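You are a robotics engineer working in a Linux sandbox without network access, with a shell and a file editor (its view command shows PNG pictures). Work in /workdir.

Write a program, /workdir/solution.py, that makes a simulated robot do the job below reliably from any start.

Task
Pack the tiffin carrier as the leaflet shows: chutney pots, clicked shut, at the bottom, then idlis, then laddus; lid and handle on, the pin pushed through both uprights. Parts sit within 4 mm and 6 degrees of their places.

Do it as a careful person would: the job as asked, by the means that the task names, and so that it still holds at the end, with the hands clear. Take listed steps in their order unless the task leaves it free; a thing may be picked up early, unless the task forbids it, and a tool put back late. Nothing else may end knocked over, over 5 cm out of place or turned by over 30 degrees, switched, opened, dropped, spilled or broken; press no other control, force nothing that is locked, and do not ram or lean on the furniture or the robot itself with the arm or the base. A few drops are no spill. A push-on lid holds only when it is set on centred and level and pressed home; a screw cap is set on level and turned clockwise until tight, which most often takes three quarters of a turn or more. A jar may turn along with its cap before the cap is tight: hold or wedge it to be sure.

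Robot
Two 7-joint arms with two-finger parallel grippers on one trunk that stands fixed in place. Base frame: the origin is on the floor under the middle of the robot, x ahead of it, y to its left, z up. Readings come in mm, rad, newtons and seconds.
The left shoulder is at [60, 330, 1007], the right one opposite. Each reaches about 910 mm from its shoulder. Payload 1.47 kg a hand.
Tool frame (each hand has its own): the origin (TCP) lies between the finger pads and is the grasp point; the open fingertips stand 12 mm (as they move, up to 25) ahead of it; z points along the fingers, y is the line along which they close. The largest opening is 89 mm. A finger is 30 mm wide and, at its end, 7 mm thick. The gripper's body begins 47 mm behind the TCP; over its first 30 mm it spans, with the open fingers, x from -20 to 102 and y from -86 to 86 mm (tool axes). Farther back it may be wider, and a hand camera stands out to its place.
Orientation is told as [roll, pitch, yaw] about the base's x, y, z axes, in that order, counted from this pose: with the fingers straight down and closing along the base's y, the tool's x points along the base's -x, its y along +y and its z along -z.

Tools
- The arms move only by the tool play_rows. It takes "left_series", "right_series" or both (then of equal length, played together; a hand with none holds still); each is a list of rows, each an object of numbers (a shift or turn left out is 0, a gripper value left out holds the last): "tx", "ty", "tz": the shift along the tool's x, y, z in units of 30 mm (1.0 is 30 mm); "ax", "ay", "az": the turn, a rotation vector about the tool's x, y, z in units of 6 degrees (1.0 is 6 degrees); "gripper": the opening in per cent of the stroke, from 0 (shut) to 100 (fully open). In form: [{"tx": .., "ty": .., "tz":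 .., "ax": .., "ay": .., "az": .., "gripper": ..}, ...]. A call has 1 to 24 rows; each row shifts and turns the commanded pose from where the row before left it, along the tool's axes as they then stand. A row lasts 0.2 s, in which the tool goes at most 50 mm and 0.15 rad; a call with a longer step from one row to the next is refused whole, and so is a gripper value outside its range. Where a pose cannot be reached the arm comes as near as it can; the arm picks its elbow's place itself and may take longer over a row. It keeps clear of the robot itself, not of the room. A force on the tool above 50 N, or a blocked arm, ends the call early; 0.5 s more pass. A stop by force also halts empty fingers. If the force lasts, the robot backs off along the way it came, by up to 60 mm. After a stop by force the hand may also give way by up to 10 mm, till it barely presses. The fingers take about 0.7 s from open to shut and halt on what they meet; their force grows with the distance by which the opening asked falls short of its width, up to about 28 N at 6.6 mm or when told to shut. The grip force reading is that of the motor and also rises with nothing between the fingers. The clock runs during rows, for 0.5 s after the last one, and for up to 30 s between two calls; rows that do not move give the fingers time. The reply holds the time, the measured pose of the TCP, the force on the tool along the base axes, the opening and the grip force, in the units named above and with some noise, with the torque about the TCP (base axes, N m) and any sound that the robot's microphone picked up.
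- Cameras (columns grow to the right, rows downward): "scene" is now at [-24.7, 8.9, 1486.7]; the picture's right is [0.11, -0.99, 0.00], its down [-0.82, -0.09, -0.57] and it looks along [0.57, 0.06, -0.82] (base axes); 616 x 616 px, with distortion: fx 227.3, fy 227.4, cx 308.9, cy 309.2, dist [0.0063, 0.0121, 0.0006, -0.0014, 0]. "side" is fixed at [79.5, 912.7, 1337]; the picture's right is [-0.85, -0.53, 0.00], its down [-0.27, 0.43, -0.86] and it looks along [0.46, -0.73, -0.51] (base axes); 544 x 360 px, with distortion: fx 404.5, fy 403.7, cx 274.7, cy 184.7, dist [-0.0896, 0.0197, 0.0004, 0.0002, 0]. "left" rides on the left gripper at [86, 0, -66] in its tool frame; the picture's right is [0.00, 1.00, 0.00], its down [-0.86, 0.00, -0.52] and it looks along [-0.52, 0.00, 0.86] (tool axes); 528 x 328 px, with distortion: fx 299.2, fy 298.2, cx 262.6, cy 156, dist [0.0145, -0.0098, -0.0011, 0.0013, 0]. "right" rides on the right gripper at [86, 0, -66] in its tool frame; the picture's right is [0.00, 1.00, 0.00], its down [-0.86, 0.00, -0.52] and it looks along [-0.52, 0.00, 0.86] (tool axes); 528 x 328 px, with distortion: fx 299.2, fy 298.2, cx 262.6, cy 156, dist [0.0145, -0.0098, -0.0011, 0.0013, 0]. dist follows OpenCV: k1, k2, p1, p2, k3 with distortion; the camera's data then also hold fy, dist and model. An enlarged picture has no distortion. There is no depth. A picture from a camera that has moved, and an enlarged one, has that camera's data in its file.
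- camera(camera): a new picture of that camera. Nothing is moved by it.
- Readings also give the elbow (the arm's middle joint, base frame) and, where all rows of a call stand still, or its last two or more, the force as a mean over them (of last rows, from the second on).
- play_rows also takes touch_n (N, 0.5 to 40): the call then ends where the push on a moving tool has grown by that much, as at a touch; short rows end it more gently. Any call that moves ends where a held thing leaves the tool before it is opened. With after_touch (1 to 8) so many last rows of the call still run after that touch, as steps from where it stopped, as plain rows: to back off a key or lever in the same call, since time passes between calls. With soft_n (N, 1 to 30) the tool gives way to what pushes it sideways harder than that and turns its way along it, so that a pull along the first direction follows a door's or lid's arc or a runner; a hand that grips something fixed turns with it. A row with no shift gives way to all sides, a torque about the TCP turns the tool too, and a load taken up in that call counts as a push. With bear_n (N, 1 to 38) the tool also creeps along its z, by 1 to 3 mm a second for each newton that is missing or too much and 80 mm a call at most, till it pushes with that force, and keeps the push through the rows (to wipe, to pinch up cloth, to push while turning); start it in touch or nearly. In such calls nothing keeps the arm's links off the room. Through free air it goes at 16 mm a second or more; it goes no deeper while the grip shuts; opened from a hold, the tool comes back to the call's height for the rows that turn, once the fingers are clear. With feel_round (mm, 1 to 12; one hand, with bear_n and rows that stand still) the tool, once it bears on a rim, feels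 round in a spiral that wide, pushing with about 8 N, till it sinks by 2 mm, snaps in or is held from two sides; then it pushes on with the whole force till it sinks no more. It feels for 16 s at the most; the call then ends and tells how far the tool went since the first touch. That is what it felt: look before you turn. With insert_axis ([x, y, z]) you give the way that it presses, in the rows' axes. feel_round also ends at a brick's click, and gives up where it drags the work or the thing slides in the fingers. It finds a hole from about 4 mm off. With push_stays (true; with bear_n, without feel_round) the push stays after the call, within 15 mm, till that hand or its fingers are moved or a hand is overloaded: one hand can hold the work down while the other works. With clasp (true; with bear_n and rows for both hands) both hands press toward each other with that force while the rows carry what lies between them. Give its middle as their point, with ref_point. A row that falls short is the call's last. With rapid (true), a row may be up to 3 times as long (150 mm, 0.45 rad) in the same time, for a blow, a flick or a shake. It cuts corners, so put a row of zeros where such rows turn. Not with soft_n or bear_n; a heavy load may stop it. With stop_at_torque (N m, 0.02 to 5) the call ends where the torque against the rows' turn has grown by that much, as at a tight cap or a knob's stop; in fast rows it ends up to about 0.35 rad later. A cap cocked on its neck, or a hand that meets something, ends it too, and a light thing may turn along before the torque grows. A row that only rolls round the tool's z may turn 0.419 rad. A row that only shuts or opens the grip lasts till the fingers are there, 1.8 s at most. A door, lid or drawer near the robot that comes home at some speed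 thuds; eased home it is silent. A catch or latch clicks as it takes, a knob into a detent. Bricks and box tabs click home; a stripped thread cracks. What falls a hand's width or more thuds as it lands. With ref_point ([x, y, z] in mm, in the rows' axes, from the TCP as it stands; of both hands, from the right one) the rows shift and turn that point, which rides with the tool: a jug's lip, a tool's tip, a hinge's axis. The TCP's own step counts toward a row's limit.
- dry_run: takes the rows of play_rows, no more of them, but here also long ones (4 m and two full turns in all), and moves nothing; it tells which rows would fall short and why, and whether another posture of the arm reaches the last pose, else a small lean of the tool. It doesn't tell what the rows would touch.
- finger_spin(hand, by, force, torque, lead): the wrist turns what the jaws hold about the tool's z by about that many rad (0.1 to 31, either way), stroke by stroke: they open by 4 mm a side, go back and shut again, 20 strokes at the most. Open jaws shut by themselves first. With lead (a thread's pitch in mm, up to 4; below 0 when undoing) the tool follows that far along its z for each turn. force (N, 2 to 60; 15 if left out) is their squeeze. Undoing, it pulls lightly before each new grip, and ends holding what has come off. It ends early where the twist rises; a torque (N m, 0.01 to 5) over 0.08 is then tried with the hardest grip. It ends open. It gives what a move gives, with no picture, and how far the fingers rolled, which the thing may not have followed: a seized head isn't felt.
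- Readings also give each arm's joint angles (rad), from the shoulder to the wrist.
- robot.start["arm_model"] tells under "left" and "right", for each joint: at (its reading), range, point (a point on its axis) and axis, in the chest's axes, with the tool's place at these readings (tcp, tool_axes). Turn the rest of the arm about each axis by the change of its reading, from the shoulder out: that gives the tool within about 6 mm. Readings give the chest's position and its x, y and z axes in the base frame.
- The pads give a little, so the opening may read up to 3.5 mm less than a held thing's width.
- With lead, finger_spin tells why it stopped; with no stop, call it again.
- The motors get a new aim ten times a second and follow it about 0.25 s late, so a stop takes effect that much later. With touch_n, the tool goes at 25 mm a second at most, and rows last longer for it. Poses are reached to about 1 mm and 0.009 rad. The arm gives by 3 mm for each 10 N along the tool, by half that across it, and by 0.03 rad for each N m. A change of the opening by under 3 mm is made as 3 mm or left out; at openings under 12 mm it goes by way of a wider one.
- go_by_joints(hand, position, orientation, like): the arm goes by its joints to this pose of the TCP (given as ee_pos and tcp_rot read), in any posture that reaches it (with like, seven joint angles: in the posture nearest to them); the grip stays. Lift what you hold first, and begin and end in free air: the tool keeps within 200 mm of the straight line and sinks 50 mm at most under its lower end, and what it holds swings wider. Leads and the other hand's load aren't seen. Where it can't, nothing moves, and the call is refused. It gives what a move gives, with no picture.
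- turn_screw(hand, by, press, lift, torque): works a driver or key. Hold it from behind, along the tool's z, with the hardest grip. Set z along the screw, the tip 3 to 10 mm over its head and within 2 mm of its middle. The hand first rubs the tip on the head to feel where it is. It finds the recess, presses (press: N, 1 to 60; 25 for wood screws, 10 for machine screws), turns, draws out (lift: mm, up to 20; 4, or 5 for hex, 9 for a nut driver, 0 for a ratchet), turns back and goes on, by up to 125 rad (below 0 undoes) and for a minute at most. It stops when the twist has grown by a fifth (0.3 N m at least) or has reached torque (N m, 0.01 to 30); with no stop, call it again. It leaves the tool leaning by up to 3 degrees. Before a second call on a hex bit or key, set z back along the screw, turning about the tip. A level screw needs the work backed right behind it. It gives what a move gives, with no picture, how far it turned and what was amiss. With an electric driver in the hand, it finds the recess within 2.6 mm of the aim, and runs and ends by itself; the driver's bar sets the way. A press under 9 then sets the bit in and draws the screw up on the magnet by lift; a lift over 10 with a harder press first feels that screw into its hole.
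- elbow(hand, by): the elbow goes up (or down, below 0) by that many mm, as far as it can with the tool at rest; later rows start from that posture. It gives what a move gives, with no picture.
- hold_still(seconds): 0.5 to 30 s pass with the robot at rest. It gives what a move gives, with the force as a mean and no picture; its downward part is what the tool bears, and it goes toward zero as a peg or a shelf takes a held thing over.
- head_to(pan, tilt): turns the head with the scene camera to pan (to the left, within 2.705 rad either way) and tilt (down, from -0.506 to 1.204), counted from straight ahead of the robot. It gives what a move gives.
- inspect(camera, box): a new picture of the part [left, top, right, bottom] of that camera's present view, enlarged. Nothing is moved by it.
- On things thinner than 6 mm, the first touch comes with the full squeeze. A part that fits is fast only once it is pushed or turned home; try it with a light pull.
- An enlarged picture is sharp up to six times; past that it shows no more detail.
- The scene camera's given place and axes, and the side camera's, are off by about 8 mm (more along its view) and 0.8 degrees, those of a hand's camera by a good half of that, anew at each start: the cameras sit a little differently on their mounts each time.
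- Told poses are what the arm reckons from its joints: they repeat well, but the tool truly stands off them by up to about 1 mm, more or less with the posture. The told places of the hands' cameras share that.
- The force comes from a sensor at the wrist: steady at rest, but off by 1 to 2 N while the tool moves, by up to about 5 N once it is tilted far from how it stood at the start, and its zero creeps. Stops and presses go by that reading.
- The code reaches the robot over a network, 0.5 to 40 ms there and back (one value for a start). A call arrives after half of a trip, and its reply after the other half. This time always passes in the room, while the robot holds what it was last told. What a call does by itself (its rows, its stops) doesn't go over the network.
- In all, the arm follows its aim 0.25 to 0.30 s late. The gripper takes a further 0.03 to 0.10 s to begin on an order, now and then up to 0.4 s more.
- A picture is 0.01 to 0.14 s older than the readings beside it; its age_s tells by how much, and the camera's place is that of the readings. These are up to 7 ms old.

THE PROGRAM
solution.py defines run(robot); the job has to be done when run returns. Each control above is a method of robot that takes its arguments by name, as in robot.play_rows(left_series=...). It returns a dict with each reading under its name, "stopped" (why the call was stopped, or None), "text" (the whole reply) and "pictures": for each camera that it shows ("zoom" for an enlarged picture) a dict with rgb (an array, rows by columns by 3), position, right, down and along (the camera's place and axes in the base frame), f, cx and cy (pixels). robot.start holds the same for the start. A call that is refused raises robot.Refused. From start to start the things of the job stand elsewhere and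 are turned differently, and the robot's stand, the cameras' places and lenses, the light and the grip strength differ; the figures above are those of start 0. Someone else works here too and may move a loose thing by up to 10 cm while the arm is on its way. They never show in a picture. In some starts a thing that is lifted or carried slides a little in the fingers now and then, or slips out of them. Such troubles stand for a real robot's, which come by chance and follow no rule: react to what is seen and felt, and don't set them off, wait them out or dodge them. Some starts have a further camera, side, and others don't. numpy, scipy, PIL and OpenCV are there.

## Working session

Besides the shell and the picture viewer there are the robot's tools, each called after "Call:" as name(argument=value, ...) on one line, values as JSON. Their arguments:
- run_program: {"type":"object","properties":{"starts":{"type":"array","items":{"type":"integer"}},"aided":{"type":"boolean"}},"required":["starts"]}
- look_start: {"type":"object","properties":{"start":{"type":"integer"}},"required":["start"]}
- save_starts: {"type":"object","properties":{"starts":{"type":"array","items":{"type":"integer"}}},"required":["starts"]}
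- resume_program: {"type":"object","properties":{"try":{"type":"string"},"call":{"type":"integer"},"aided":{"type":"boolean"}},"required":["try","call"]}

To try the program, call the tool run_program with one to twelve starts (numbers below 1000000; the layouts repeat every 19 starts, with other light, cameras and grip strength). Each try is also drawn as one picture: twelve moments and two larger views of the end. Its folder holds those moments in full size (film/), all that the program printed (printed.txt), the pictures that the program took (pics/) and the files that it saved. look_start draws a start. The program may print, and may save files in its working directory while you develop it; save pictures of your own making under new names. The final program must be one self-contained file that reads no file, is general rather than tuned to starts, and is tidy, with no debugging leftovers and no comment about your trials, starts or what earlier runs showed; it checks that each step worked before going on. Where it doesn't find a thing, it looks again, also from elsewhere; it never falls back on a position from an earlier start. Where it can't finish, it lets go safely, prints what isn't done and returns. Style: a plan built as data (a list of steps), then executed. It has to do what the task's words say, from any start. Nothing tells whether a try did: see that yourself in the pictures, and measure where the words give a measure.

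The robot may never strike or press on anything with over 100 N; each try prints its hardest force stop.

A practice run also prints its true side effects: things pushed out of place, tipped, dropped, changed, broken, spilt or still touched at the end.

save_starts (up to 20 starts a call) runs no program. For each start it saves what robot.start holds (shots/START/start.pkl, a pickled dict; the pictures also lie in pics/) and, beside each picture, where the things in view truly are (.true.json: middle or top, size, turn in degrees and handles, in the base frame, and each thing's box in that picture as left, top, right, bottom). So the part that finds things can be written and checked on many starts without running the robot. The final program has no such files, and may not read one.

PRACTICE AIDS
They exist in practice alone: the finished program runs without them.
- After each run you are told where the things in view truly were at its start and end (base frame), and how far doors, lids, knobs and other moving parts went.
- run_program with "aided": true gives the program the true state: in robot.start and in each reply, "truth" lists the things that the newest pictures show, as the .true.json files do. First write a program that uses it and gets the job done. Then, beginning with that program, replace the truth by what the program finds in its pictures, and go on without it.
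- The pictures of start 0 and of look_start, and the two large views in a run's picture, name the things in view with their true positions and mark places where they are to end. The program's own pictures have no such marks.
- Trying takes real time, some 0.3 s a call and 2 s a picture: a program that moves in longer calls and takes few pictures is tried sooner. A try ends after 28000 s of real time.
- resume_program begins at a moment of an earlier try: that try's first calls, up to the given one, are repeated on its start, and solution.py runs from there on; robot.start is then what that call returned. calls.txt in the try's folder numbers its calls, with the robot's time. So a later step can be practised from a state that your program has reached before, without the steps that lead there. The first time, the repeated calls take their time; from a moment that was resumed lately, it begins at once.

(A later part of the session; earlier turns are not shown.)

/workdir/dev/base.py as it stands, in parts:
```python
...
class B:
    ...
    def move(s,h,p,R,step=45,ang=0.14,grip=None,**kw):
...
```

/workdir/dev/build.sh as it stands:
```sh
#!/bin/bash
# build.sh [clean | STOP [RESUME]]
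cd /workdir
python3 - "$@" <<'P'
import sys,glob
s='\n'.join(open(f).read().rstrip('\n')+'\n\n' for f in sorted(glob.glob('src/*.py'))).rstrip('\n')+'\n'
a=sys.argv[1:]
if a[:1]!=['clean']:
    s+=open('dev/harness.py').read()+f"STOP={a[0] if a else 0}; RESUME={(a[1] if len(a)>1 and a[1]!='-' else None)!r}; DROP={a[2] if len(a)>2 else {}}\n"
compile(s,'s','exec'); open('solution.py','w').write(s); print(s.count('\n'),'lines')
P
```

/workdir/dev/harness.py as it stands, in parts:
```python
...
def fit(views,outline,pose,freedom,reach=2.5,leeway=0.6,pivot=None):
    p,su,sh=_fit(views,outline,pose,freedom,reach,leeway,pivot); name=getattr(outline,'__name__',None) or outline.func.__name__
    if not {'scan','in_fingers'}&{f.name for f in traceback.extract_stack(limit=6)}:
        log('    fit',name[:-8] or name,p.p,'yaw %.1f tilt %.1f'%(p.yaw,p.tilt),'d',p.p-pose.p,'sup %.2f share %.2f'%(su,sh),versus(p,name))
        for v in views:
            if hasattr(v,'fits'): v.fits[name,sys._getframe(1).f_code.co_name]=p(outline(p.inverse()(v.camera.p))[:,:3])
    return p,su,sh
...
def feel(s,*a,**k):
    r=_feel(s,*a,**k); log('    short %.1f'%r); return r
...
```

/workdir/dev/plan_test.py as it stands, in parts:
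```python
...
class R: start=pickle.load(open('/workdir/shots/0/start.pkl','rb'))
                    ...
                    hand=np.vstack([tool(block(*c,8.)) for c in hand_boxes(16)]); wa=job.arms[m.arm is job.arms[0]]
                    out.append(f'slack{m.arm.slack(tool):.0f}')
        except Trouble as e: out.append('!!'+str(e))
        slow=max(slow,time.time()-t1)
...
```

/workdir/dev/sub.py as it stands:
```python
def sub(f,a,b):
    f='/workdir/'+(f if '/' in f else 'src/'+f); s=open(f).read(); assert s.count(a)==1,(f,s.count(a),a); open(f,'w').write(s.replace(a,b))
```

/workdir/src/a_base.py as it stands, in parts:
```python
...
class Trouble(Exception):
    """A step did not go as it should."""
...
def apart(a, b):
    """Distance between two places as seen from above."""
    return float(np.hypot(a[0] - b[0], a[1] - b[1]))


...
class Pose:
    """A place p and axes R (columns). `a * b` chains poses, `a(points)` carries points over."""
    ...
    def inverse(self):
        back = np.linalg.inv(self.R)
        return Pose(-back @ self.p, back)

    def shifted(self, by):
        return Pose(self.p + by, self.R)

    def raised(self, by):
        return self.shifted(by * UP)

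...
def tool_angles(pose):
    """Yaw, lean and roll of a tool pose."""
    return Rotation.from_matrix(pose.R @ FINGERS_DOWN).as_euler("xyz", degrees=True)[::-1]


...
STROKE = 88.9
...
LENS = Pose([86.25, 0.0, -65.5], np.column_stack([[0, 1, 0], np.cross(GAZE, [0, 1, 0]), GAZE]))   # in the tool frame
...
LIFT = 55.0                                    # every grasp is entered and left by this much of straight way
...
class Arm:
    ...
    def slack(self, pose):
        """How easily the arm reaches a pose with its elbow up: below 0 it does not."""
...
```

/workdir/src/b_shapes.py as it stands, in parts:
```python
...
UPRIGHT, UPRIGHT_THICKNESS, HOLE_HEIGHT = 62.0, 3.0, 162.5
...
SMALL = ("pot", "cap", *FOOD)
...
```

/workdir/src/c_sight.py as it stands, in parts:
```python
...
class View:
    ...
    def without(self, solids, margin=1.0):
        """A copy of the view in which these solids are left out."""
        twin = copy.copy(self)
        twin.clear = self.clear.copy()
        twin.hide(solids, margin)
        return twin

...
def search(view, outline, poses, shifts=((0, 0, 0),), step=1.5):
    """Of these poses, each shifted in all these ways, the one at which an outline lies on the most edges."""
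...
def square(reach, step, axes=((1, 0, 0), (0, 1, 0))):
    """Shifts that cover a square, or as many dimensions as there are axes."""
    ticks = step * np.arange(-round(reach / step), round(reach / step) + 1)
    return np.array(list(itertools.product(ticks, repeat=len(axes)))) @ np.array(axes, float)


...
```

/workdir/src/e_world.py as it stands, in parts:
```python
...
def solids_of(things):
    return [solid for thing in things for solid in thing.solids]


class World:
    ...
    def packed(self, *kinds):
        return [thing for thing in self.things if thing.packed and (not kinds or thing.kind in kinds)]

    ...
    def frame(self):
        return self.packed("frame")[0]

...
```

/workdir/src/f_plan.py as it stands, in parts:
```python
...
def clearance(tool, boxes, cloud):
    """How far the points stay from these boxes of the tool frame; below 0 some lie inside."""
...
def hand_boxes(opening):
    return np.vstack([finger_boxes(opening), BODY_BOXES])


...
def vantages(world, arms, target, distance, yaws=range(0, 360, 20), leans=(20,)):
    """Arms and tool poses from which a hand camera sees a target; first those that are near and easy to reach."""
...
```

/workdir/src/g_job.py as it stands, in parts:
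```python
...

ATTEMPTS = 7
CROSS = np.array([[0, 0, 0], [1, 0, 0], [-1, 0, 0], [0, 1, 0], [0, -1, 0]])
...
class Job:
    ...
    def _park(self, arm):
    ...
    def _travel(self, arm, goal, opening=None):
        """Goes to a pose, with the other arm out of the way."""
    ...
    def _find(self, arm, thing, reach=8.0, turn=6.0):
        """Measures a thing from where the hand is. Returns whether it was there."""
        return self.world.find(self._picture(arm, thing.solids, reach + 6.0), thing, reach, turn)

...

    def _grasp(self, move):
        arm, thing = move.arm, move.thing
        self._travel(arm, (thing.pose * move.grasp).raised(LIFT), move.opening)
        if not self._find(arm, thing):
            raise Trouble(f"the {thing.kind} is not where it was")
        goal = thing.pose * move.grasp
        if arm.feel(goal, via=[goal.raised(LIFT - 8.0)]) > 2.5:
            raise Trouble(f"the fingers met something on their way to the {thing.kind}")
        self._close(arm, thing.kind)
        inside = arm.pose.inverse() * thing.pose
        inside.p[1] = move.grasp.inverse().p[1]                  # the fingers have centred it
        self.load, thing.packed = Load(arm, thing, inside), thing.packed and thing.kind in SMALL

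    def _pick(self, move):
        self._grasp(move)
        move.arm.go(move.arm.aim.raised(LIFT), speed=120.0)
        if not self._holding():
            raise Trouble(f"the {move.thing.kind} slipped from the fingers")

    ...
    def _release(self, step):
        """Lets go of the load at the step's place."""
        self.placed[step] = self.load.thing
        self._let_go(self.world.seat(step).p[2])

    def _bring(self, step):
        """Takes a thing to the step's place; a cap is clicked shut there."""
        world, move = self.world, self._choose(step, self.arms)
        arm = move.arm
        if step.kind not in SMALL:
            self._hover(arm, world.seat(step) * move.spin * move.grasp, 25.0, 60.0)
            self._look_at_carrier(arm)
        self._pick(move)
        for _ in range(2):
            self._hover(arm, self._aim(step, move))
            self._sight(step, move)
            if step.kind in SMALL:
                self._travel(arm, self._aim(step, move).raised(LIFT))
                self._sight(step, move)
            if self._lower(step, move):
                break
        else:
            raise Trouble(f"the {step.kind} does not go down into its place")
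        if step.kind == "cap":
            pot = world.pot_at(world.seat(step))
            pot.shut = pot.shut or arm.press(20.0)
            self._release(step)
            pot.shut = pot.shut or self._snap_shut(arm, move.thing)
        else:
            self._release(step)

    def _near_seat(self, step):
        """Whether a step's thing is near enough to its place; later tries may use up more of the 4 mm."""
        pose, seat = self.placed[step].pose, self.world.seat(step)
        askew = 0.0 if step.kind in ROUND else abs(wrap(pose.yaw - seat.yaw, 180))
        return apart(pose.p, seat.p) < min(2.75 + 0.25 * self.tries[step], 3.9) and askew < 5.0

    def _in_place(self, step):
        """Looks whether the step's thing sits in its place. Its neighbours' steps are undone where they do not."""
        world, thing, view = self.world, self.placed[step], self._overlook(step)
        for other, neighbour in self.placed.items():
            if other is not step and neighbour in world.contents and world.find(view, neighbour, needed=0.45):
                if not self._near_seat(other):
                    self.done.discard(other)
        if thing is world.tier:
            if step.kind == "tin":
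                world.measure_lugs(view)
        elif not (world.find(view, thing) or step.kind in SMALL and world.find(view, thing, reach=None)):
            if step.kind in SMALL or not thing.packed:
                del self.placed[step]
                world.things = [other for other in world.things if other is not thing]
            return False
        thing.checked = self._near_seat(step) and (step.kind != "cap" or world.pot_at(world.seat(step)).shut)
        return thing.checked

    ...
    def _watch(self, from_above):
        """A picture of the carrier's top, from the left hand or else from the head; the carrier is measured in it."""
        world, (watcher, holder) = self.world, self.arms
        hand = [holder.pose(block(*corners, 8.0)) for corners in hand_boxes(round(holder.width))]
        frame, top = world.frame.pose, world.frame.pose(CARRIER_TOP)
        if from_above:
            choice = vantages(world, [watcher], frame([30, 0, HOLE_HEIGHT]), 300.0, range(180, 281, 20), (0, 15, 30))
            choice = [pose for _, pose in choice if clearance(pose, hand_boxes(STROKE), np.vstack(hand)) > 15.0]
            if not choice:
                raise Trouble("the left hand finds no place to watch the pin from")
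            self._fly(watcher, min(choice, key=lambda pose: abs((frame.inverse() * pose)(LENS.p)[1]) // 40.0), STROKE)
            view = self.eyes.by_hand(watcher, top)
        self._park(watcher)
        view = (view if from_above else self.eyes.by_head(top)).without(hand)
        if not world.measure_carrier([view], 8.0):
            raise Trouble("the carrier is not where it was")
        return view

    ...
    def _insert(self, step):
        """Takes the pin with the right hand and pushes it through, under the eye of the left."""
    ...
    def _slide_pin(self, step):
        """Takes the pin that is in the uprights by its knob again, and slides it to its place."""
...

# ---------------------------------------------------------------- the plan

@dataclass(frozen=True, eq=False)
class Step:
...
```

View /tmp/a.png

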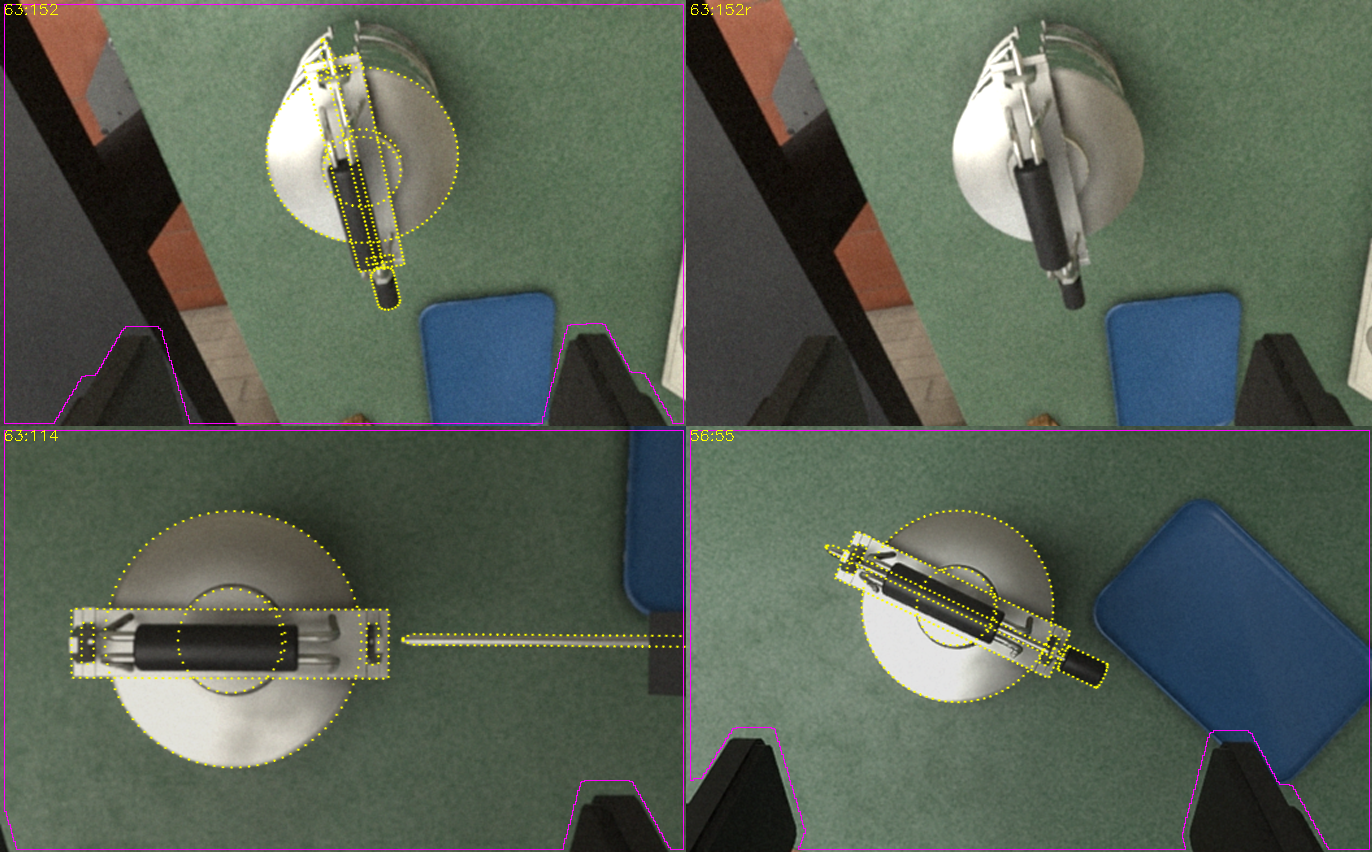

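```bash
cd /workdir; python3 - <<'E'
exec(open('dev/sub.py').read())
sub('g_job.py','''            choice = vantages(world, [watcher], frame([30, 0, HOLE_HEIGHT]), 300.0, range(180, 281, 20), (0, 15, 30))
            choice = [pose for _, pose in choice if clearance(pose, hand_boxes(STROKE), np.vstack(hand)) > 15.0]
''','''            target = frame([40, 0, HOLE_HEIGHT])
            choice = [pose for _, pose in vantages(world, [watcher], target, 300.0, range(60, 241, 20), (30, 15))
                      if clearance(pose, hand_boxes(STROKE), np.vstack(hand)) > 15.0]
''')
sub('g_job.py','key=lambda pose: abs((frame.inverse() * pose)(LENS.p)[1]) // 40.0)','key=lambda pose: apart(pose(LENS.p), target) // 40.0)')
sub('g_job.py','''    def _grasp(self, move):
        arm, thing = move.arm, move.thing
        self._travel(arm, (thing.pose * move.grasp).raised(LIFT), move.opening)
        if not self._find(arm, thing):
''','''    def _grasp(self, move, look=True):
        arm, thing = move.arm, move.thing
        self._travel(arm, (thing.pose * move.grasp).raised(LIFT), move.opening)
        if look and not self._find(arm, thing):
''')
s=open('src/g_job.py').read(); a=s.index('        self._grasp(move)\n        try:'); b=s.index('\n\n# ---------------------------------------------------------------- the plan')
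s=s[:a]+'''        self._grasp(move, look=False)
        try:
            arm.feel(arm.aim.shifted(way), 3.0)
        finally:
            self._release(step)

    def _pin_in_place(self, step):
        """Looks how deep the pin sits in the uprights. If it is not seen there, it is taken to have fallen out."""
        self._park(self.arms[1])
        view = self._watch(from_above=True).without(solids_of(self.world.packed("handle"))[1:2])
        seat, pin = self.world.seat(step), self.placed[step]
        pose = seat * Pose(seat.inverse()(pin.pose.p) * [1, 0, 0])
        pose = search(view, pin_outline, [pose], square(20.0, 1.5, [seat.R[:, 0]]))
        pin.pose, support, _ = fit([view], pin_outline, pose, (5, 1, 0, 0, 0, 0.5))
        if support < 0.3:
            self._forget(step)
            raise Trouble("the pin is not seen in the uprights")
        return self._near_seat(step)

    def lock(self, step):
        """Sees to it that the pin is through both uprights."""
        if step not in self.placed:
            self._insert(step)
        if self._pin_in_place(step):
            return
        self._slide_pin(step)
        if not self._pin_in_place(step):
            raise Trouble("the pin is not seen to sit in its place")
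'''+s[b:]
open('src/g_job.py','w').write(s)
sub('g_job.py','''            if step.kind in SMALL or not thing.packed:
                del self.placed[step]
                world.things = [other for other in world.things if other is not thing]
            return False
''','''            if step.kind in SMALL or not thing.packed:
                self._forget(step)
            return False
''')
sub('g_job.py','''    def _bring(self, step):''','''    def _forget(self, step):
        """Notes that a step's thing is not in the carrier after all."""
        thing = self.placed.pop(step)
        self.world.things = [other for other in self.world.things if other is not thing]

    def _bring(self, step):''')
sub('g_job.py','ATTEMPTS = 7','ATTEMPTS = 8')
s=open('dev/plan_test.py').read()
s=s.replace("                    out.append(f'slack{m.arm.slack(tool):.0f}')\n","                    out.append(f'slack{m.arm.slack(tool):.0f}'); out.append(str([int(tool_angles(p)[0].round()) for _,p in vantages(w,[wa],w.frame.pose([40,0,HOLE_HEIGHT]),300.,range(60,241,20),(30,)) if clearance(p,hand_boxes(STROKE),hand)>15]))\n"); open('dev/plan_test.py','w').write(s)
E
python3 dev/plan_test.py pin | sed 's/.*pin:/pin:/'; dev/build.sh 0
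```

```text
pin:r0/3 slack90 [60, 80, 100, 120, 140, 160, 180, -160, -140, -120]
pin:r0/3 slack90 [100, 120, 140, 80, 160, 180, -160, -140]
pin:r0/3 slack90 [100, 80, 120, 140, 160, 180, -160, -140, -120]
pin:r14/5 slack87 [60, 80, 100, 120, 140, 160, 180, -160]
pin:r0/3 slack90 [80, 100, 120, 60, 140, 160, 180, -160, -140]
pin:r0/3 slack90 [100, 80, 120, 140, 160, 180, -160, -140]
pin:r0/3 slack90 [80, 100, 120, 60, 140, 160, 180, -160, -140]
pin:r0/3 slack90 [80, 100, 60, 120, 140, 160, 180, -160, -140, -120]
pin:r0/3 slack90 [60, 80, 100, 120, 140, 160, 180, -160, -140, -120]
pin:r0/3 slack90 [60, 80, 100, 120, 140, 160, 180, -160, -140, -120]
pin:r0/3 slack90 [60, 80, 100, 120, 140, 160, 180, -160, -140, -120]
pin:r0/3 slack90 [100, 120, 80, 140, 160, 180, -160]
pin:r0/3 slack90 [80, 60, 100, 120, 140, 160, 180, -160, -140, -120]
pin:r0/3 slack90 [60, 80, 100, 120, 140, 160, 180, -160, -140, -120]
pin:r0/3 slack90 [60, 80, 100, 120, 140, 160, 180, -160, -140, -120]
pin:r0/3 slack90 [100, 80, 120, 140, 160, 180, -160, -140]
pin:r0/3 slack90 [100, 80, 120, 140, 160, 180, -160, -140]
pin:r0/3 slack90 [80, 100, 120, 140, 160, 180, -160, -140]
pin:r10/4 slack86 [60, 80, 100, 120, 140, 160, 180, -160, -140, -120]
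2419 lines
```

Call:
run_program(starts=[57,58,63,71,72,74,75,78,79,81,83,85], aided=true)

```text
start 57: the program ran to its end; ended at 949 s after 633 calls; force stops 0; side effects: none; picture: runs/050_start57/film.png
truly, at the start (base frame, mm): tiffin carrier frame middle [632.0, 66.0, 830.0], turned -94.0 degrees; tiffin tin middle [727.0, 236.0, 764.0], turned -114.0 degrees; tiffin tin middle [700.0, 453.0, 764.0], turned -94.0 degrees; tiffin tin middle [532.0, 516.0, 764.0], turned 103.0 degrees; green chutney pot middle [510.0, 304.0, 755.0], turned 73.0 degrees; small idli middle [739.0, -88.0, 755.0], turned -74.0 degrees; boondi laddu middle [670.0, -113.0, 761.0], turned -74.0 degrees; green chutney pot middle [536.0, 184.0, 755.0], turned 71.0 degrees; small idli middle [760.0, -162.0, 755.0], turned -74.0 degrees; boondi laddu middle [690.0, -182.0, 761.0], turned -74.0 degrees; green chutney pot middle [498.0, 88.0, 755.0], turned -150.0 degrees; small idli middle [782.0, -236.0, 755.0], turned -74.0 degrees; boondi laddu middle [710.0, -251.0, 761.0], turned -74.0 degrees; tiffin lid middle [482.0, -44.0, 749.0], turned 0.0 degrees; tiffin handle middle [455.0, -383.0, 769.0], turned -8.0 degrees; tiffin locking pin middle [496.0, -232.0, 756.0], turned -169.0 degrees
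truly, at the end (base frame, mm): tiffin carrier frame middle [508.0, 104.0, 830.0], turned -90.0 degrees; tiffin tin middle [508.0, 105.0, 768.0], turned -90.0 degrees; tiffin tin middle [509.0, 104.0, 812.0], turned 91.0 degrees; tiffin tin middle [509.0, 105.0, 856.0], turned 89.0 degrees; green chutney pot middle [494.0, 79.0, 763.0], turned 131.0 degrees; small idli middle [538.0, 104.0, 803.0], turned -108.0 degrees; boondi laddu middle [531.0, 105.0, 854.0], turned -108.0 degrees; green chutney pot middle [494.0, 132.0, 763.0], turned 24.0 degrees; small idli middle [494.0, 131.0, 803.0], turned 48.0 degrees; boondi laddu middle [496.0, 126.0, 854.0], turned -24.0 degrees; green chutney pot middle [537.0, 107.0, 763.0], turned -93.0 degrees; small idli middle [494.0, 78.0, 803.0], turned -156.0 degrees; boondi laddu middle [497.0, 85.0, 854.0], turned 96.0 degrees; tiffin lid middle [509.0, 105.0, 884.0], turned 60.0 degrees; tiffin handle middle [509.0, 105.0, 923.0], turned 90.0 degrees; tiffin locking pin middle [509.0, 98.0, 901.0], turned 180.0 degrees
put tin 1 in the frame: the fingers did not close on the tin
The carrier is packed.

start 58: the program ran to its end; ended at 1238 s after 748 calls; force stops 0; side effects: none; picture: runs/050_start58/film.png
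truly, at the start (base frame, mm): tiffin carrier frame middle [677.0, 117.0, 830.0], turned 176.0 degrees; tiffin tin middle [738.0, 301.0, 764.0], turned 12.0 degrees; tiffin tin middle [786.0, 507.0, 764.0], turned -108.0 degrees; tiffin tin middle [521.0, 490.0, 764.0], turned 101.0 degrees; green chutney pot middle [598.0, 315.0, 755.0], turned -78.0 degrees; small idli middle [771.0, -41.0, 755.0], turned -82.0 degrees; boondi laddu middle [699.0, -56.0, 761.0], turned -82.0 degrees; green chutney pot middle [614.0, 233.0, 755.0], turned -58.0 degrees; small idli middle [781.0, -118.0, 755.0], turned -82.0 degrees; boondi laddu middle [709.0, -128.0, 761.0], turned -82.0 degrees; green chutney pot middle [544.0, 116.0, 755.0], turned 3.0 degrees; small idli middle [792.0, -194.0, 755.0], turned -82.0 degrees; boondi laddu middle [719.0, -199.0, 761.0], turned -82.0 degrees; tiffin lid middle [505.0, 9.0, 749.0], turned -96.0 degrees; tiffin handle middle [568.0, -282.0, 769.0], turned 106.0 degrees; tiffin locking pin middle [469.0, -177.0, 756.0], turned 168.0 degrees
truly, at the end (base frame, mm): tiffin carrier frame middle [629.0, 56.0, 830.0], turned 90.0 degrees; tiffin tin middle [630.0, 56.0, 768.0], turned 90.0 degrees; tiffin tin middle [629.0, 57.0, 856.0], turned -90.0 degrees; tiffin tin middle [630.0, 56.0, 812.0], turned -90.0 degrees; green chutney pot middle [616.0, 29.0, 763.0], turned 71.0 degrees; small idli middle [660.0, 55.0, 803.0], turned 108.0 degrees; boondi laddu middle [654.0, 57.0, 854.0], turned -112.0 degrees; green chutney pot middle [616.0, 81.0, 763.0], turned -111.0 degrees; small idli middle [615.0, 82.0, 803.0], turned 13.0 degrees; boondi laddu middle [617.0, 77.0, 854.0], turned 85.0 degrees; green chutney pot middle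 [659.0, 54.0, 763.0], turned 71.0 degrees; small idli middle [616.0, 30.0, 803.0], turned -11.0 degrees; boondi laddu middle [617.0, 36.0, 854.0], turned 4.0 degrees; tiffin lid middle [629.0, 56.0, 884.0], turned 114.0 degrees; tiffin handle middle [630.0, 56.0, 923.0], turned -90.0 degrees; tiffin locking pin middle [629.0, 47.0, 901.0], turned -180.0 degrees
pack pot 3: the left hand was stopped on its way: stopped in row 6 (left hand): the held thing left the tool; the commanded pose is now the measured one
push the pin through: the carrier is not where it was
push the pin through: the carrier is not where it was
The carrier is packed.

start 63: the program ran to its end; ended at 1063 s after 689 calls; force stops 0; side effects: none; picture: runs/050_start63/film.png
truly, at the start (base frame, mm): tiffin carrier frame middle [562.0, 43.0, 830.0], turned 87.0 degrees; tiffin tin middle [580.0, 225.0, 764.0], turned -26.0 degrees; tiffin tin middle [645.0, 413.0, 764.0], turned -57.0 degrees; tiffin tin middle [440.0, 415.0, 764.0], turned 103.0 degrees; green chutney pot middle [458.0, 102.0, 755.0], turned -1.0 degrees; small idli middle [577.0, -94.0, 755.0], turned -93.0 degrees; boondi laddu middle [504.0, -95.0, 761.0], turned -93.0 degrees; green chutney pot middle [363.0, 143.0, 755.0], turned -2.0 degrees; small idli middle [573.0, -170.0, 755.0], turned -93.0 degrees; boondi laddu middle [500.0, -167.0, 761.0], turned -93.0 degrees; green chutney pot middle [459.0, 38.0, 755.0], turned -84.0 degrees; small idli middle [569.0, -247.0, 755.0], turned -93.0 degrees; boondi laddu middle [496.0, -239.0, 761.0], turned -93.0 degrees; tiffin lid middle [368.0, -86.0, 749.0], turned 87.0 degrees; tiffin handle middle [693.0, -311.0, 769.0], turned -90.0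 degrees; tiffin locking pin middle [375.0, -281.0, 756.0], turned -160.0 degrees
truly, at the end (base frame, mm): tiffin carrier frame middle [563.0, 42.0, 830.0], turned 87.0 degrees; tiffin tin middle [563.0, 41.0, 768.0], turned 87.0 degrees; tiffin tin middle [562.0, 43.0, 812.0], turned 87.0 degrees; tiffin tin middle [562.0, 43.0, 856.0], turned -93.0 degrees; green chutney pot middle [548.0, 68.0, 763.0], turned -31.0 degrees; small idli middle [593.0, 40.0, 803.0], turned -148.0 degrees; boondi laddu middle [587.0, 41.0, 854.0], turned -112.0 degrees; green chutney pot middle [547.0, 15.0, 763.0], turned 89.0 degrees; small idli middle [549.0, 69.0, 803.0], turned -172.0 degrees; boondi laddu middle [552.0, 65.0, 854.0], turned -156.0 degrees; green chutney pot middle [593.0, 38.0, 763.0], turned -129.0 degrees; small idli middle [547.0, 19.0, 803.0], turned -51.0 degrees; boondi laddu middle [549.0, 22.0, 854.0], turned -52.0 degrees; tiffin lid middle [563.0, 42.0, 884.0], turned 128.0 degrees; tiffin handle middle [563.0, 43.0, 923.0], turned 86.0 degrees; tiffin locking pin middle [564.0, 36.0, 901.0], turned 177.0 degrees
put tin 1 in the frame: the fingers did not close on the tin
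put the handle on: the right hand was stopped on its way: stopped in row 5 (right hand): the held thing left the tool; the commanded pose is now the measured one
put the handle on: the handle does not go down into its place
The carrier is packed.

start 71: the program ran to its end; ended at 877 s after 566 calls; force stops 0; side effects: none; picture: runs/050_start71/film.png
truly, at the start (base frame, mm): tiffin carrier frame middle [576.0, 129.0, 830.0], turned -75.0 degrees; tiffin tin middle [578.0, 343.0, 764.0], turned -99.0 degrees; tiffin tin middle [555.0, 596.0, 764.0], turned 164.0 degrees; tiffin tin middle [371.0, 509.0, 764.0], turned 28.0 degrees; green chutney pot middle [460.0, 331.0, 755.0], turned -88.0 degrees; small idli middle [609.0, -51.0, 755.0], turned -103.0 degrees; boondi laddu middle [537.0, -40.0, 761.0], turned -103.0 degrees; green chutney pot middle [422.0, 248.0, 755.0], turned -173.0 degrees; small idli middle [592.0, -126.0, 755.0], turned -103.0 degrees; boondi laddu middle [521.0, -110.0, 761.0], turned -103.0 degrees; green chutney pot middle [434.0, 144.0, 755.0], turned 99.0 degrees; small idli middle [575.0, -201.0, 755.0], turned -103.0 degrees; boondi laddu middle [505.0, -180.0, 761.0], turned -103.0 degrees; tiffin lid middle [372.0, -3.0, 749.0], turned -92.0 degrees; tiffin handle middle [533.0, -312.0, 769.0], turned 154.0 degrees; tiffin locking pin middle [341.0, -201.0, 756.0], turned -164.0 degrees
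truly, at the end (base frame, mm): tiffin carrier frame middle [527.0, 89.0, 830.0], turned -91.0 degrees; tiffin tin middle [528.0, 87.0, 768.0], turned -91.0 degrees; tiffin tin middle [555.0, 596.0, 764.0], turned 164.0 degrees; tiffin tin middle [371.0, 509.0, 764.0], turned 28.0 degrees; green chutney pot middle [512.0, 60.0, 763.0], turned -31.0 degrees; small idli middle [609.0, -51.0, 755.0], turned -103.0 degrees; boondi laddu middle [537.0, -40.0, 761.0], turned -103.0 degrees; green chutney pot middle [513.0, 114.0, 763.0], turned 138.0 degrees; small idli middle [592.0, -126.0, 755.0], turned -103.0 degrees; boondi laddu middle [521.0, -110.0, 761.0], turned -103.0 degrees; green chutney pot middle [556.0, 85.0, 763.0], turned 165.0 degrees; small idli middle [575.0, -201.0, 755.0], turned -103.0 degrees; boondi laddu middle [505.0, -180.0, 761.0], turned -103.0 degrees; tiffin lid middle [372.0, -3.0, 749.0], turned -92.0 degrees; tiffin handle middle [533.0, -312.0, 769.0], turned 154.0 degrees; tiffin locking pin middle [341.0, -201.0, 756.0], turned -164.0 degrees
click on cap 1: the cap is not seen to sit in its place
click on cap 1: the cap is not seen to sit in its place
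click on cap 1: the cap is not seen to sit in its place
click on cap 1: the cap is not seen to sit in its place
click on cap 1: the fingers met something on their way to the cap
click on cap 1: the cap is not seen to sit in its place
click on cap 1: the cap is not seen to sit in its place
click on cap 1: the cap is not seen to sit in its place
Not done: click on cap 1; click on cap 2; click on cap 3; stand the carrier within reach of the tray; put tin 2 in the frame; pack idli 1; pack idli 2; pack idli 3; put tin 3 in the frame; pack laddu 1; pack laddu 2; pack laddu 3; put the lid on; put the handle on; push the pin through; clear the hands

start 72: the program ran to its end; ended at 1158 s after 742 calls; force stops 0; side effects: none; picture: runs/050_start72/film.png
truly, at the start (base frame, mm): tiffin carrier frame middle [614.0, -26.0, 830.0], turned 3.0 degrees; tiffin tin middle [583.0, 146.0, 764.0], turned -7.0 degrees; tiffin tin middle [666.0, 336.0, 764.0], turned -120.0 degrees; tiffin tin middle [331.0, 359.0, 764.0], turned -99.0 degrees; green chutney pot middle [444.0, 152.0, 755.0], turned 97.0 degrees; small idli middle [587.0, -161.0, 755.0], turned -95.0 degrees; boondi laddu middle [514.0, -160.0, 761.0], turned -95.0 degrees; green chutney pot middle [353.0, 81.0, 755.0], turned -100.0 degrees; small idli middle [581.0, -238.0, 755.0], turned -95.0 degrees; boondi laddu middle [508.0, -232.0, 761.0], turned -95.0 degrees; green chutney pot middle [446.0, -18.0, 755.0], turned -158.0 degrees; small idli middle [574.0, -315.0, 755.0], turned -95.0 degrees; boondi laddu middle [502.0, -304.0, 761.0], turned -95.0 degrees; tiffin lid middle [376.0, -138.0, 749.0], turned -80.0 degrees; tiffin handle middle [449.0, -468.0, 769.0], turned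 167.0 degrees; tiffin locking pin middle [411.0, -326.0, 756.0], turned 160.0 degrees
truly, at the end (base frame, mm): tiffin carrier frame middle [521.0, 69.0, 830.0], turned 90.0 degrees; tiffin tin middle [521.0, 70.0, 768.0], turned 90.0 degrees; tiffin tin middle [521.0, 70.0, 812.0], turned 90.0 degrees; tiffin tin middle [521.0, 69.0, 856.0], turned -91.0 degrees; green chutney pot middle [506.0, 95.0, 763.0], turned 72.0 degrees; small idli middle [551.0, 69.0, 803.0], turned -72.0 degrees; boondi laddu middle [546.0, 68.0, 854.0], turned -72.0 degrees; green chutney pot middle [506.0, 44.0, 763.0], turned -90.0 degrees; small idli middle [505.0, 96.0, 803.0], turned 49.0 degrees; boondi laddu middle [509.0, 90.0, 854.0], turned -152.0 degrees; green chutney pot middle [549.0, 68.0, 763.0], turned 168.0 degrees; small idli middle [506.0, 45.0, 803.0], turned -48.0 degrees; boondi laddu middle [509.0, 49.0, 854.0], turned -12.0 degrees; tiffin lid middle [521.0, 69.0, 884.0], turned -20.0 degrees; tiffin handle middle [521.0, 69.0, 923.0], turned -90.0 degrees; tiffin locking pin middle [521.0, 61.0, 901.0], turned 179.0 degrees
stand the frame within reach: the carrier is not where it was
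put tin 1 in the frame: the tin is not in the fingers as it should be
put tin 1 in the frame: the left hand was stopped on its way: stopped in row 6 (left hand): the held thing left the tool; the commanded pose is now the measured one
put tin 1 in the frame: the tin does not go down into its place
pack pot 1: the pot slipped from the fingers
pack idli 2: the idli slipped from the fingers
The carrier is packed.

start 74: the program ran to its end; ended at 236 s after 199 calls; force stops 0; side effects: none; picture: runs/050_start74/film.png
truly, at the start (base frame, mm): tiffin carrier frame middle [584.0, 37.0, 830.0], turned -158.0 degrees; tiffin tin middle [621.0, 204.0, 764.0], turned -1.0 degrees; tiffin tin middle [682.0, 435.0, 764.0], turned -11.0 degrees; tiffin tin middle [396.0, 383.0, 764.0], turned -29.0 degrees; green chutney pot middle [424.0, 234.0, 755.0], turned -145.0 degrees; small idli middle [601.0, -129.0, 755.0], turned -66.0 degrees; boondi laddu middle [536.0, -162.0, 761.0], turned -66.0 degrees; green chutney pot middle [365.0, 121.0, 755.0], turned -75.0 degrees; small idli middle [632.0, -199.0, 755.0], turned -66.0 degrees; boondi laddu middle [565.0, -228.0, 761.0], turned -66.0 degrees; green chutney pot middle [380.0, 45.0, 755.0], turned -84.0 degrees; small idli middle [663.0, -270.0, 755.0], turned -66.0 degrees; boondi laddu middle [594.0, -294.0, 761.0], turned -66.0 degrees; tiffin lid middle [362.0, -75.0, 749.0], turned -100.0 degrees; tiffin handle middle [282.0, -265.0, 769.0], turned 85.0 degrees; tiffin locking pin middle [420.0, -316.0, 756.0], turned 165.0 degrees
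truly, at the end (base frame, mm): tiffin carrier frame middle [584.0, 37.0, 830.0], turned -158.0 degrees; tiffin tin middle [621.0, 204.0, 764.0], turned -1.0 degrees; tiffin tin middle [682.0, 435.0, 764.0], turned -11.0 degrees; tiffin tin middle [396.0, 383.0, 764.0], turned -29.0 degrees; green chutney pot middle [424.0, 234.0, 755.0], turned -145.0 degrees; small idli middle [601.0, -129.0, 755.0], turned -66.0 degrees; boondi laddu middle [536.0, -162.0, 761.0], turned -66.0 degrees; green chutney pot middle [365.0, 121.0, 755.0], turned -75.0 degrees; small idli middle [632.0, -199.0, 755.0], turned -66.0 degrees; boondi laddu middle [565.0, -228.0, 761.0], turned -66.0 degrees; green chutney pot middle [380.0, 45.0, 755.0], turned -84.0 degrees; small idli middle [663.0, -270.0, 755.0], turned -66.0 degrees; boondi laddu middle [594.0, -294.0, 761.0], turned -66.0 degrees; tiffin lid middle [362.0, -75.0, 749.0], turned -100.0 degrees; tiffin handle middle [282.0, -265.0, 769.0], turned 85.0 degrees; tiffin locking pin middle [420.0, -316.0, 756.0], turned 165.0 degrees
look at the table: a hand camera does not show its fingers clearly
look at the table: a hand camera does not show its fingers clearly
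look at the table: a hand camera does not show its fingers clearly
look at the table: a hand camera does not show its fingers clearly
look at the table: a hand camera does not show its fingers clearly
look at the table: a hand camera does not show its fingers clearly
look at the table: a hand camera does not show its fingers clearly
look at the table: a hand camera does not show its fingers clearly
Not done: look at the table; stand the frame within reach; put tin 1 in the frame; pack pot 1; pack pot 2; pack pot 3; click on cap 1; click on cap 2; click on cap 3; stand the carrier within reach of the tray; put tin 2 in the frame; pack idli 1; pack idli 2; pack idli 3; put tin 3 in the frame; pack laddu 1; pack laddu 2; pack laddu 3; put the lid on; put the handle on; push the pin through; clear the hands

start 75: the program ran to its end; ended at 934 s after 601 calls; force stops 0; side effects: none; picture: runs/050_start75/film.png
truly, at the start (base frame, mm): tiffin carrier frame middle [518.0, 61.0, 830.0], turned -96.0 degrees; tiffin tin middle [571.0, 278.0, 764.0], turned -42.0 degrees; tiffin tin middle [594.0, 496.0, 764.0], turned -110.0 degrees; tiffin tin middle [373.0, 439.0, 764.0], turned 79.0 degrees; green chutney pot middle [427.0, 321.0, 755.0], turned -176.0 degrees; small idli middle [632.0, -108.0, 755.0], turned -113.0 degrees; boondi laddu middle [562.0, -85.0, 761.0], turned -113.0 degrees; green chutney pot middle [441.0, 204.0, 755.0], turned -95.0 degrees; small idli middle [602.0, -179.0, 755.0], turned -113.0 degrees; boondi laddu middle [535.0, -151.0, 761.0], turned -113.0 degrees; green chutney pot middle [402.0, 108.0, 755.0], turned -117.0 degrees; small idli middle [572.0, -250.0, 755.0], turned -113.0 degrees; boondi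 laddu middle [507.0, -217.0, 761.0], turned -113.0 degrees; tiffin lid middle [346.0, -31.0, 749.0], turned 91.0 degrees; tiffin handle middle [398.0, -286.0, 769.0], turned 82.0 degrees; tiffin locking pin middle [328.0, -232.0, 756.0], turned 177.0 degrees
truly, at the end (base frame, mm): tiffin carrier frame middle [517.0, 62.0, 830.0], turned -94.0 degrees; tiffin tin middle [516.0, 61.0, 768.0], turned -93.0 degrees; tiffin tin middle [517.0, 61.0, 856.0], turned -93.0 degrees; tiffin tin middle [516.0, 62.0, 812.0], turned 86.0 degrees; green chutney pot middle [500.0, 36.0, 763.0], turned -113.0 degrees; small idli middle [546.0, 60.0, 803.0], turned -112.0 degrees; boondi laddu middle [541.0, 60.0, 854.0], turned 176.0 degrees; green chutney pot middle [502.0, 87.0, 763.0], turned -136.0 degrees; small idli middle [504.0, 88.0, 803.0], turned 44.0 degrees; boondi laddu middle [506.0, 84.0, 854.0], turned 167.0 degrees; green chutney pot middle [546.0, 59.0, 763.0], turned 143.0 degrees; small idli middle [500.0, 38.0, 803.0], turned -52.0 degrees; boondi laddu middle [503.0, 42.0, 854.0], turned -52.0 degrees; tiffin lid middle [516.0, 62.0, 884.0], turned -109.0 degrees; tiffin handle middle [517.0, 63.0, 923.0], turned -94.0 degrees; tiffin locking pin middle [517.0, 55.0, 901.0], turned 175.0 degrees
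The carrier is packed.

start 78: the program ran to its end; ended at 1076 s after 671 calls; force stops 0; side effects: none; picture: runs/050_start78/film.png
truly, at the start (base frame, mm): tiffin carrier frame middle [706.0, 132.0, 830.0], turned 157.0 degrees; tiffin tin middle [684.0, 308.0, 764.0], turned -78.0 degrees; tiffin tin middle [657.0, 523.0, 764.0], turned -130.0 degrees; tiffin tin middle [462.0, 560.0, 764.0], turned -30.0 degrees; green chutney pot middle [550.0, 340.0, 755.0], turned -113.0 degrees; small idli middle [714.0, -6.0, 755.0], turned -88.0 degrees; boondi laddu middle [641.0, -14.0, 761.0], turned -88.0 degrees; green chutney pot middle [502.0, 257.0, 755.0], turned -58.0 degrees; small idli middle [717.0, -83.0, 755.0], turned -88.0 degrees; boondi laddu middle [644.0, -86.0, 761.0], turned -88.0 degrees; green chutney pot middle [558.0, 183.0, 755.0], turned -8.0 degrees; small idli middle [720.0, -160.0, 755.0], turned -88.0 degrees; boondi laddu middle [647.0, -158.0, 761.0], turned -88.0 degrees; tiffin lid middle [498.0, 30.0, 749.0], turned -95.0 degrees; tiffin handle middle [651.0, -275.0, 769.0], turned -179.0 degrees; tiffin locking pin middle [504.0, -252.0, 756.0], turned 177.0 degrees
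truly, at the end (base frame, mm): tiffin carrier frame middle [607.0, 103.0, 830.0], turned 89.0 degrees; tiffin tin middle [608.0, 103.0, 768.0], turned -91.0 degrees; tiffin tin middle [607.0, 104.0, 812.0], turned -90.0 degrees; tiffin tin middle [607.0, 103.0, 856.0], turned 88.0 degrees; green chutney pot middle [592.0, 77.0, 763.0], turned -56.0 degrees; small idli middle [637.0, 103.0, 803.0], turned 143.0 degrees; boondi laddu middle [631.0, 104.0, 854.0], turned 0.0 degrees; green chutney pot middle [595.0, 129.0, 763.0], turned 141.0 degrees; small idli middle [592.0, 130.0, 803.0], turned 47.0 degrees; boondi laddu middle [595.0, 125.0, 854.0], turned 26.0 degrees; green chutney pot middle [638.0, 102.0, 763.0], turned 50.0 degrees; small idli middle [592.0, 78.0, 803.0], turned 95.0 degrees; boondi laddu middle [594.0, 82.0, 854.0], turned -157.0 degrees; tiffin lid middle [607.0, 103.0, 884.0], turned 100.0 degrees; tiffin handle middle [607.0, 102.0, 923.0], turned 89.0 degrees; tiffin locking pin middle [607.0, 94.0, 901.0], turned 179.0 degrees
pack pot 2: the pot is not where it was
The carrier is packed.

start 79: the program ran to its end; ended at 923 s after 602 calls; force stops 0; side effects: none; picture: runs/050_start79/film.png
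truly, at the start (base frame, mm): tiffin carrier frame middle [492.0, 125.0, 830.0], turned 2.0 degrees; tiffin tin middle [547.0, 267.0, 764.0], turned 176.0 degrees; tiffin tin middle [653.0, 436.0, 764.0], turned 179.0 degrees; tiffin tin middle [321.0, 561.0, 764.0], turned -38.0 degrees; green chutney pot middle [495.0, 396.0, 755.0], turned -41.0 degrees; small idli middle [622.0, -32.0, 755.0], turned -86.0 degrees; boondi laddu middle [549.0, -42.0, 761.0], turned -86.0 degrees; green chutney pot middle [424.0, 307.0, 755.0], turned -98.0 degrees; small idli middle [627.0, -109.0, 755.0], turned -86.0 degrees; boondi laddu middle [554.0, -114.0, 761.0], turned -86.0 degrees; green chutney pot middle [340.0, 186.0, 755.0], turned 51.0 degrees; small idli middle [632.0, -186.0, 755.0], turned -86.0 degrees; boondi laddu middle [559.0, -186.0, 761.0], turned -86.0 degrees; tiffin lid middle [349.0, 2.0, 749.0], turned -3.0 degrees; tiffin handle middle [507.0, -293.0, 769.0], turned 177.0 degrees; tiffin locking pin middle [246.0, -133.0, 756.0], turned 176.0 degrees
truly, at the end (base frame, mm): tiffin carrier frame middle [494.0, 124.0, 830.0], turned 89.0 degrees; tiffin tin middle [495.0, 125.0, 768.0], turned 89.0 degrees; tiffin tin middle [494.0, 124.0, 812.0], turned -91.0 degrees; tiffin tin middle [495.0, 125.0, 856.0], turned -91.0 degrees; green chutney pot middle [481.0, 101.0, 763.0], turned 13.0 degrees; small idli middle [523.0, 124.0, 803.0], turned -73.0 degrees; boondi laddu middle [518.0, 124.0, 854.0], turned 71.0 degrees; green chutney pot middle [480.0, 151.0, 763.0], turned -161.0 degrees; small idli middle [481.0, 149.0, 803.0], turned -133.0 degrees; boondi laddu middle [482.0, 146.0, 854.0], turned -154.0 degrees; green chutney pot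 middle [525.0, 124.0, 763.0], turned -56.0 degrees; small idli middle [479.0, 100.0, 803.0], turned -49.0 degrees; boondi laddu middle [482.0, 105.0, 854.0], turned -13.0 degrees; tiffin lid middle [494.0, 124.0, 884.0], turned 41.0 degrees; tiffin handle middle [494.0, 124.0, 923.0], turned -91.0 degrees; tiffin locking pin middle [495.0, 118.0, 901.0], turned 179.0 degrees
The carrier is packed.

start 81: the program ran to its end; ended at 912 s after 592 calls; force stops 0; side effects: none; picture: runs/050_start81/film.png
truly, at the start (base frame, mm): tiffin carrier frame middle [625.0, 24.0, 830.0], turned -72.0 degrees; tiffin tin middle [587.0, 258.0, 764.0], turned -83.0 degrees; tiffin tin middle [604.0, 440.0, 764.0], turned -54.0 degrees; tiffin tin middle [420.0, 398.0, 764.0], turned -107.0 degrees; green chutney pot middle [478.0, 219.0, 755.0], turned -83.0 degrees; small idli middle [626.0, -140.0, 755.0], turned -72.0 degrees; boondi laddu middle [558.0, -167.0, 761.0], turned -72.0 degrees; green chutney pot middle [498.0, 117.0, 755.0], turned -34.0 degrees; small idli middle [650.0, -213.0, 755.0], turned -72.0 degrees; boondi laddu middle [581.0, -236.0, 761.0], turned -72.0 degrees; green chutney pot middle [444.0, 41.0, 755.0], turned -101.0 degrees; small idli middle [674.0, -286.0, 755.0], turned -72.0 degrees; boondi laddu middle [604.0, -304.0, 761.0], turned -72.0 degrees; tiffin lid middle [417.0, -88.0, 749.0], turned -11.0 degrees; tiffin handle middle [442.0, -288.0, 769.0], turned -99.0 degrees; tiffin locking pin middle [372.0, -271.0, 756.0], turned -179.0 degrees
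truly, at the end (base frame, mm): tiffin carrier frame middle [587.0, 4.0, 830.0], turned -91.0 degrees; tiffin tin middle [587.0, 3.0, 768.0], turned 89.0 degrees; tiffin tin middle [587.0, 4.0, 856.0], turned 89.0 degrees; tiffin tin middle [588.0, 4.0, 812.0], turned 89.0 degrees; green chutney pot middle [572.0, -23.0, 763.0], turned -13.0 degrees; small idli middle [618.0, 4.0, 803.0], turned -73.0 degrees; boondi laddu middle [612.0, 4.0, 854.0], turned -72.0 degrees; green chutney pot middle [616.0, 3.0, 763.0], turned 112.0 degrees; small idli middle [573.0, 29.0, 803.0], turned -169.0 degrees; boondi laddu middle [575.0, 25.0, 854.0], turned -132.0 degrees; green chutney pot middle [572.0, 29.0, 763.0], turned -119.0 degrees; small idli middle [573.0, -20.0, 803.0], turned 96.0 degrees; boondi laddu middle [575.0, -16.0, 854.0], turned -13.0 degrees; tiffin lid middle [587.0, 4.0, 884.0], turned 168.0 degrees; tiffin handle middle [587.0, 5.0, 923.0], turned 89.0 degrees; tiffin locking pin middle [586.0, -3.0, 901.0], turned 179.0 degrees
The carrier is packed.

start 83: the program ran to its end; ended at 1029 s after 666 calls; force stops 0; side effects: none; picture: runs/050_start83/film.png
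truly, at the start (base frame, mm): tiffin carrier frame middle [619.0, 103.0, 830.0], turned 140.0 degrees; tiffin tin middle [581.0, 295.0, 764.0], turned 133.0 degrees; tiffin tin middle [635.0, 500.0, 764.0], turned -60.0 degrees; tiffin tin middle [358.0, 444.0, 764.0], turned 83.0 degrees; green chutney pot middle [413.0, 298.0, 755.0], turned -133.0 degrees; small idli middle [619.0, -73.0, 755.0], turned -87.0 degrees; boondi laddu middle [546.0, -81.0, 761.0], turned -87.0 degrees; green chutney pot middle [396.0, 224.0, 755.0], turned -81.0 degrees; small idli middle [622.0, -149.0, 755.0], turned -87.0 degrees; boondi laddu middle [550.0, -153.0, 761.0], turned -87.0 degrees; green chutney pot middle [470.0, 142.0, 755.0], turned 0.0 degrees; small idli middle [626.0, -226.0, 755.0], turned -87.0 degrees; boondi laddu middle [553.0, -225.0, 761.0], turned -87.0 degrees; tiffin lid middle [395.0, -34.0, 749.0], turned -155.0 degrees; tiffin handle middle [426.0, -238.0, 769.0], turned 64.0 degrees; tiffin locking pin middle [333.0, -223.0, 756.0], turned -179.0 degrees
truly, at the end (base frame, mm): tiffin carrier frame middle [545.0, 54.0, 830.0], turned 87.0 degrees; tiffin tin middle [546.0, 55.0, 768.0], turned 87.0 degrees; tiffin tin middle [545.0, 55.0, 856.0], turned -92.0 degrees; tiffin tin middle [546.0, 53.0, 812.0], turned 87.0 degrees; green chutney pot middle [530.0, 30.0, 763.0], turned -64.0 degrees; small idli middle [575.0, 52.0, 803.0], turned -110.0 degrees; boondi laddu middle [569.0, 54.0, 854.0], turned 142.0 degrees; green chutney pot middle [533.0, 82.0, 763.0], turned -102.0 degrees; small idli middle [532.0, 79.0, 803.0], turned -170.0 degrees; boondi laddu middle [534.0, 76.0, 854.0], turned -134.0 degrees; green chutney pot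 middle [576.0, 54.0, 763.0], turned -112.0 degrees; small idli middle [529.0, 29.0, 803.0], turned -50.0 degrees; boondi laddu middle [533.0, 34.0, 854.0], turned -50.0 degrees; tiffin lid middle [546.0, 55.0, 884.0], turned -53.0 degrees; tiffin handle middle [546.0, 53.0, 923.0], turned -93.0 degrees; tiffin locking pin middle [546.0, 45.0, 901.0], turned 177.0 degrees
put the handle on: the handle does not go down into its place
The carrier is packed.

start 85: the program ran to its end; ended at 921 s after 607 calls; force stops 0; side effects: none; picture: runs/050_start85/film.png
truly, at the start (base frame, mm): tiffin carrier frame middle [702.0, 71.0, 830.0], turned 145.0 degrees; tiffin tin middle [776.0, 262.0, 764.0], turned 26.0 degrees; tiffin tin middle [677.0, 455.0, 764.0], turned -18.0 degrees; tiffin tin middle [490.0, 483.0, 764.0], turned -35.0 degrees; green chutney pot middle [628.0, 235.0, 755.0], turned -39.0 degrees; small idli middle [750.0, -92.0, 755.0], turned -99.0 degrees; boondi laddu middle [677.0, -85.0, 761.0], turned -99.0 degrees; green chutney pot middle [555.0, 158.0, 755.0], turned -94.0 degrees; small idli middle [738.0, -168.0, 755.0], turned -99.0 degrees; boondi laddu middle [666.0, -156.0, 761.0], turned -99.0 degrees; green chutney pot middle [525.0, 54.0, 755.0], turned -114.0 degrees; small idli middle [726.0, -244.0, 755.0], turned -99.0 degrees; boondi laddu middle [655.0, -227.0, 761.0], turned -99.0 degrees; tiffin lid middle [521.0, -54.0, 749.0], turned -87.0 degrees; tiffin handle middle [555.0, -278.0, 769.0], turned 103.0 degrees; tiffin locking pin middle [474.0, -225.0, 756.0], turned 177.0 degrees
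truly, at the end (base frame, mm): tiffin carrier frame middle [524.0, 120.0, 830.0], turned 92.0 degrees; tiffin tin middle [524.0, 120.0, 768.0], turned 91.0 degrees; tiffin tin middle [524.0, 120.0, 856.0], turned -88.0 degrees; tiffin tin middle [523.0, 119.0, 812.0], turned -87.0 degrees; green chutney pot middle [510.0, 94.0, 763.0], turned 61.0 degrees; small idli middle [554.0, 121.0, 803.0], turned -106.0 degrees; boondi laddu middle [548.0, 121.0, 854.0], turned -107.0 degrees; green chutney pot middle [509.0, 144.0, 763.0], turned 142.0 degrees; small idli middle [508.0, 145.0, 803.0], turned 50.0 degrees; boondi laddu middle [511.0, 141.0, 854.0], turned 85.0 degrees; green chutney pot middle [554.0, 119.0, 763.0], turned -116.0 degrees; small idli middle [510.0, 94.0, 803.0], turned 170.0 degrees; boondi laddu middle [512.0, 100.0, 854.0], turned -10.0 degrees; tiffin lid middle [524.0, 120.0, 884.0], turned 155.0 degrees; tiffin handle middle [524.0, 120.0, 923.0], turned -88.0 degrees; tiffin locking pin middle [523.0, 111.0, 901.0], turned -178.0 degrees
The carrier is packed.
```

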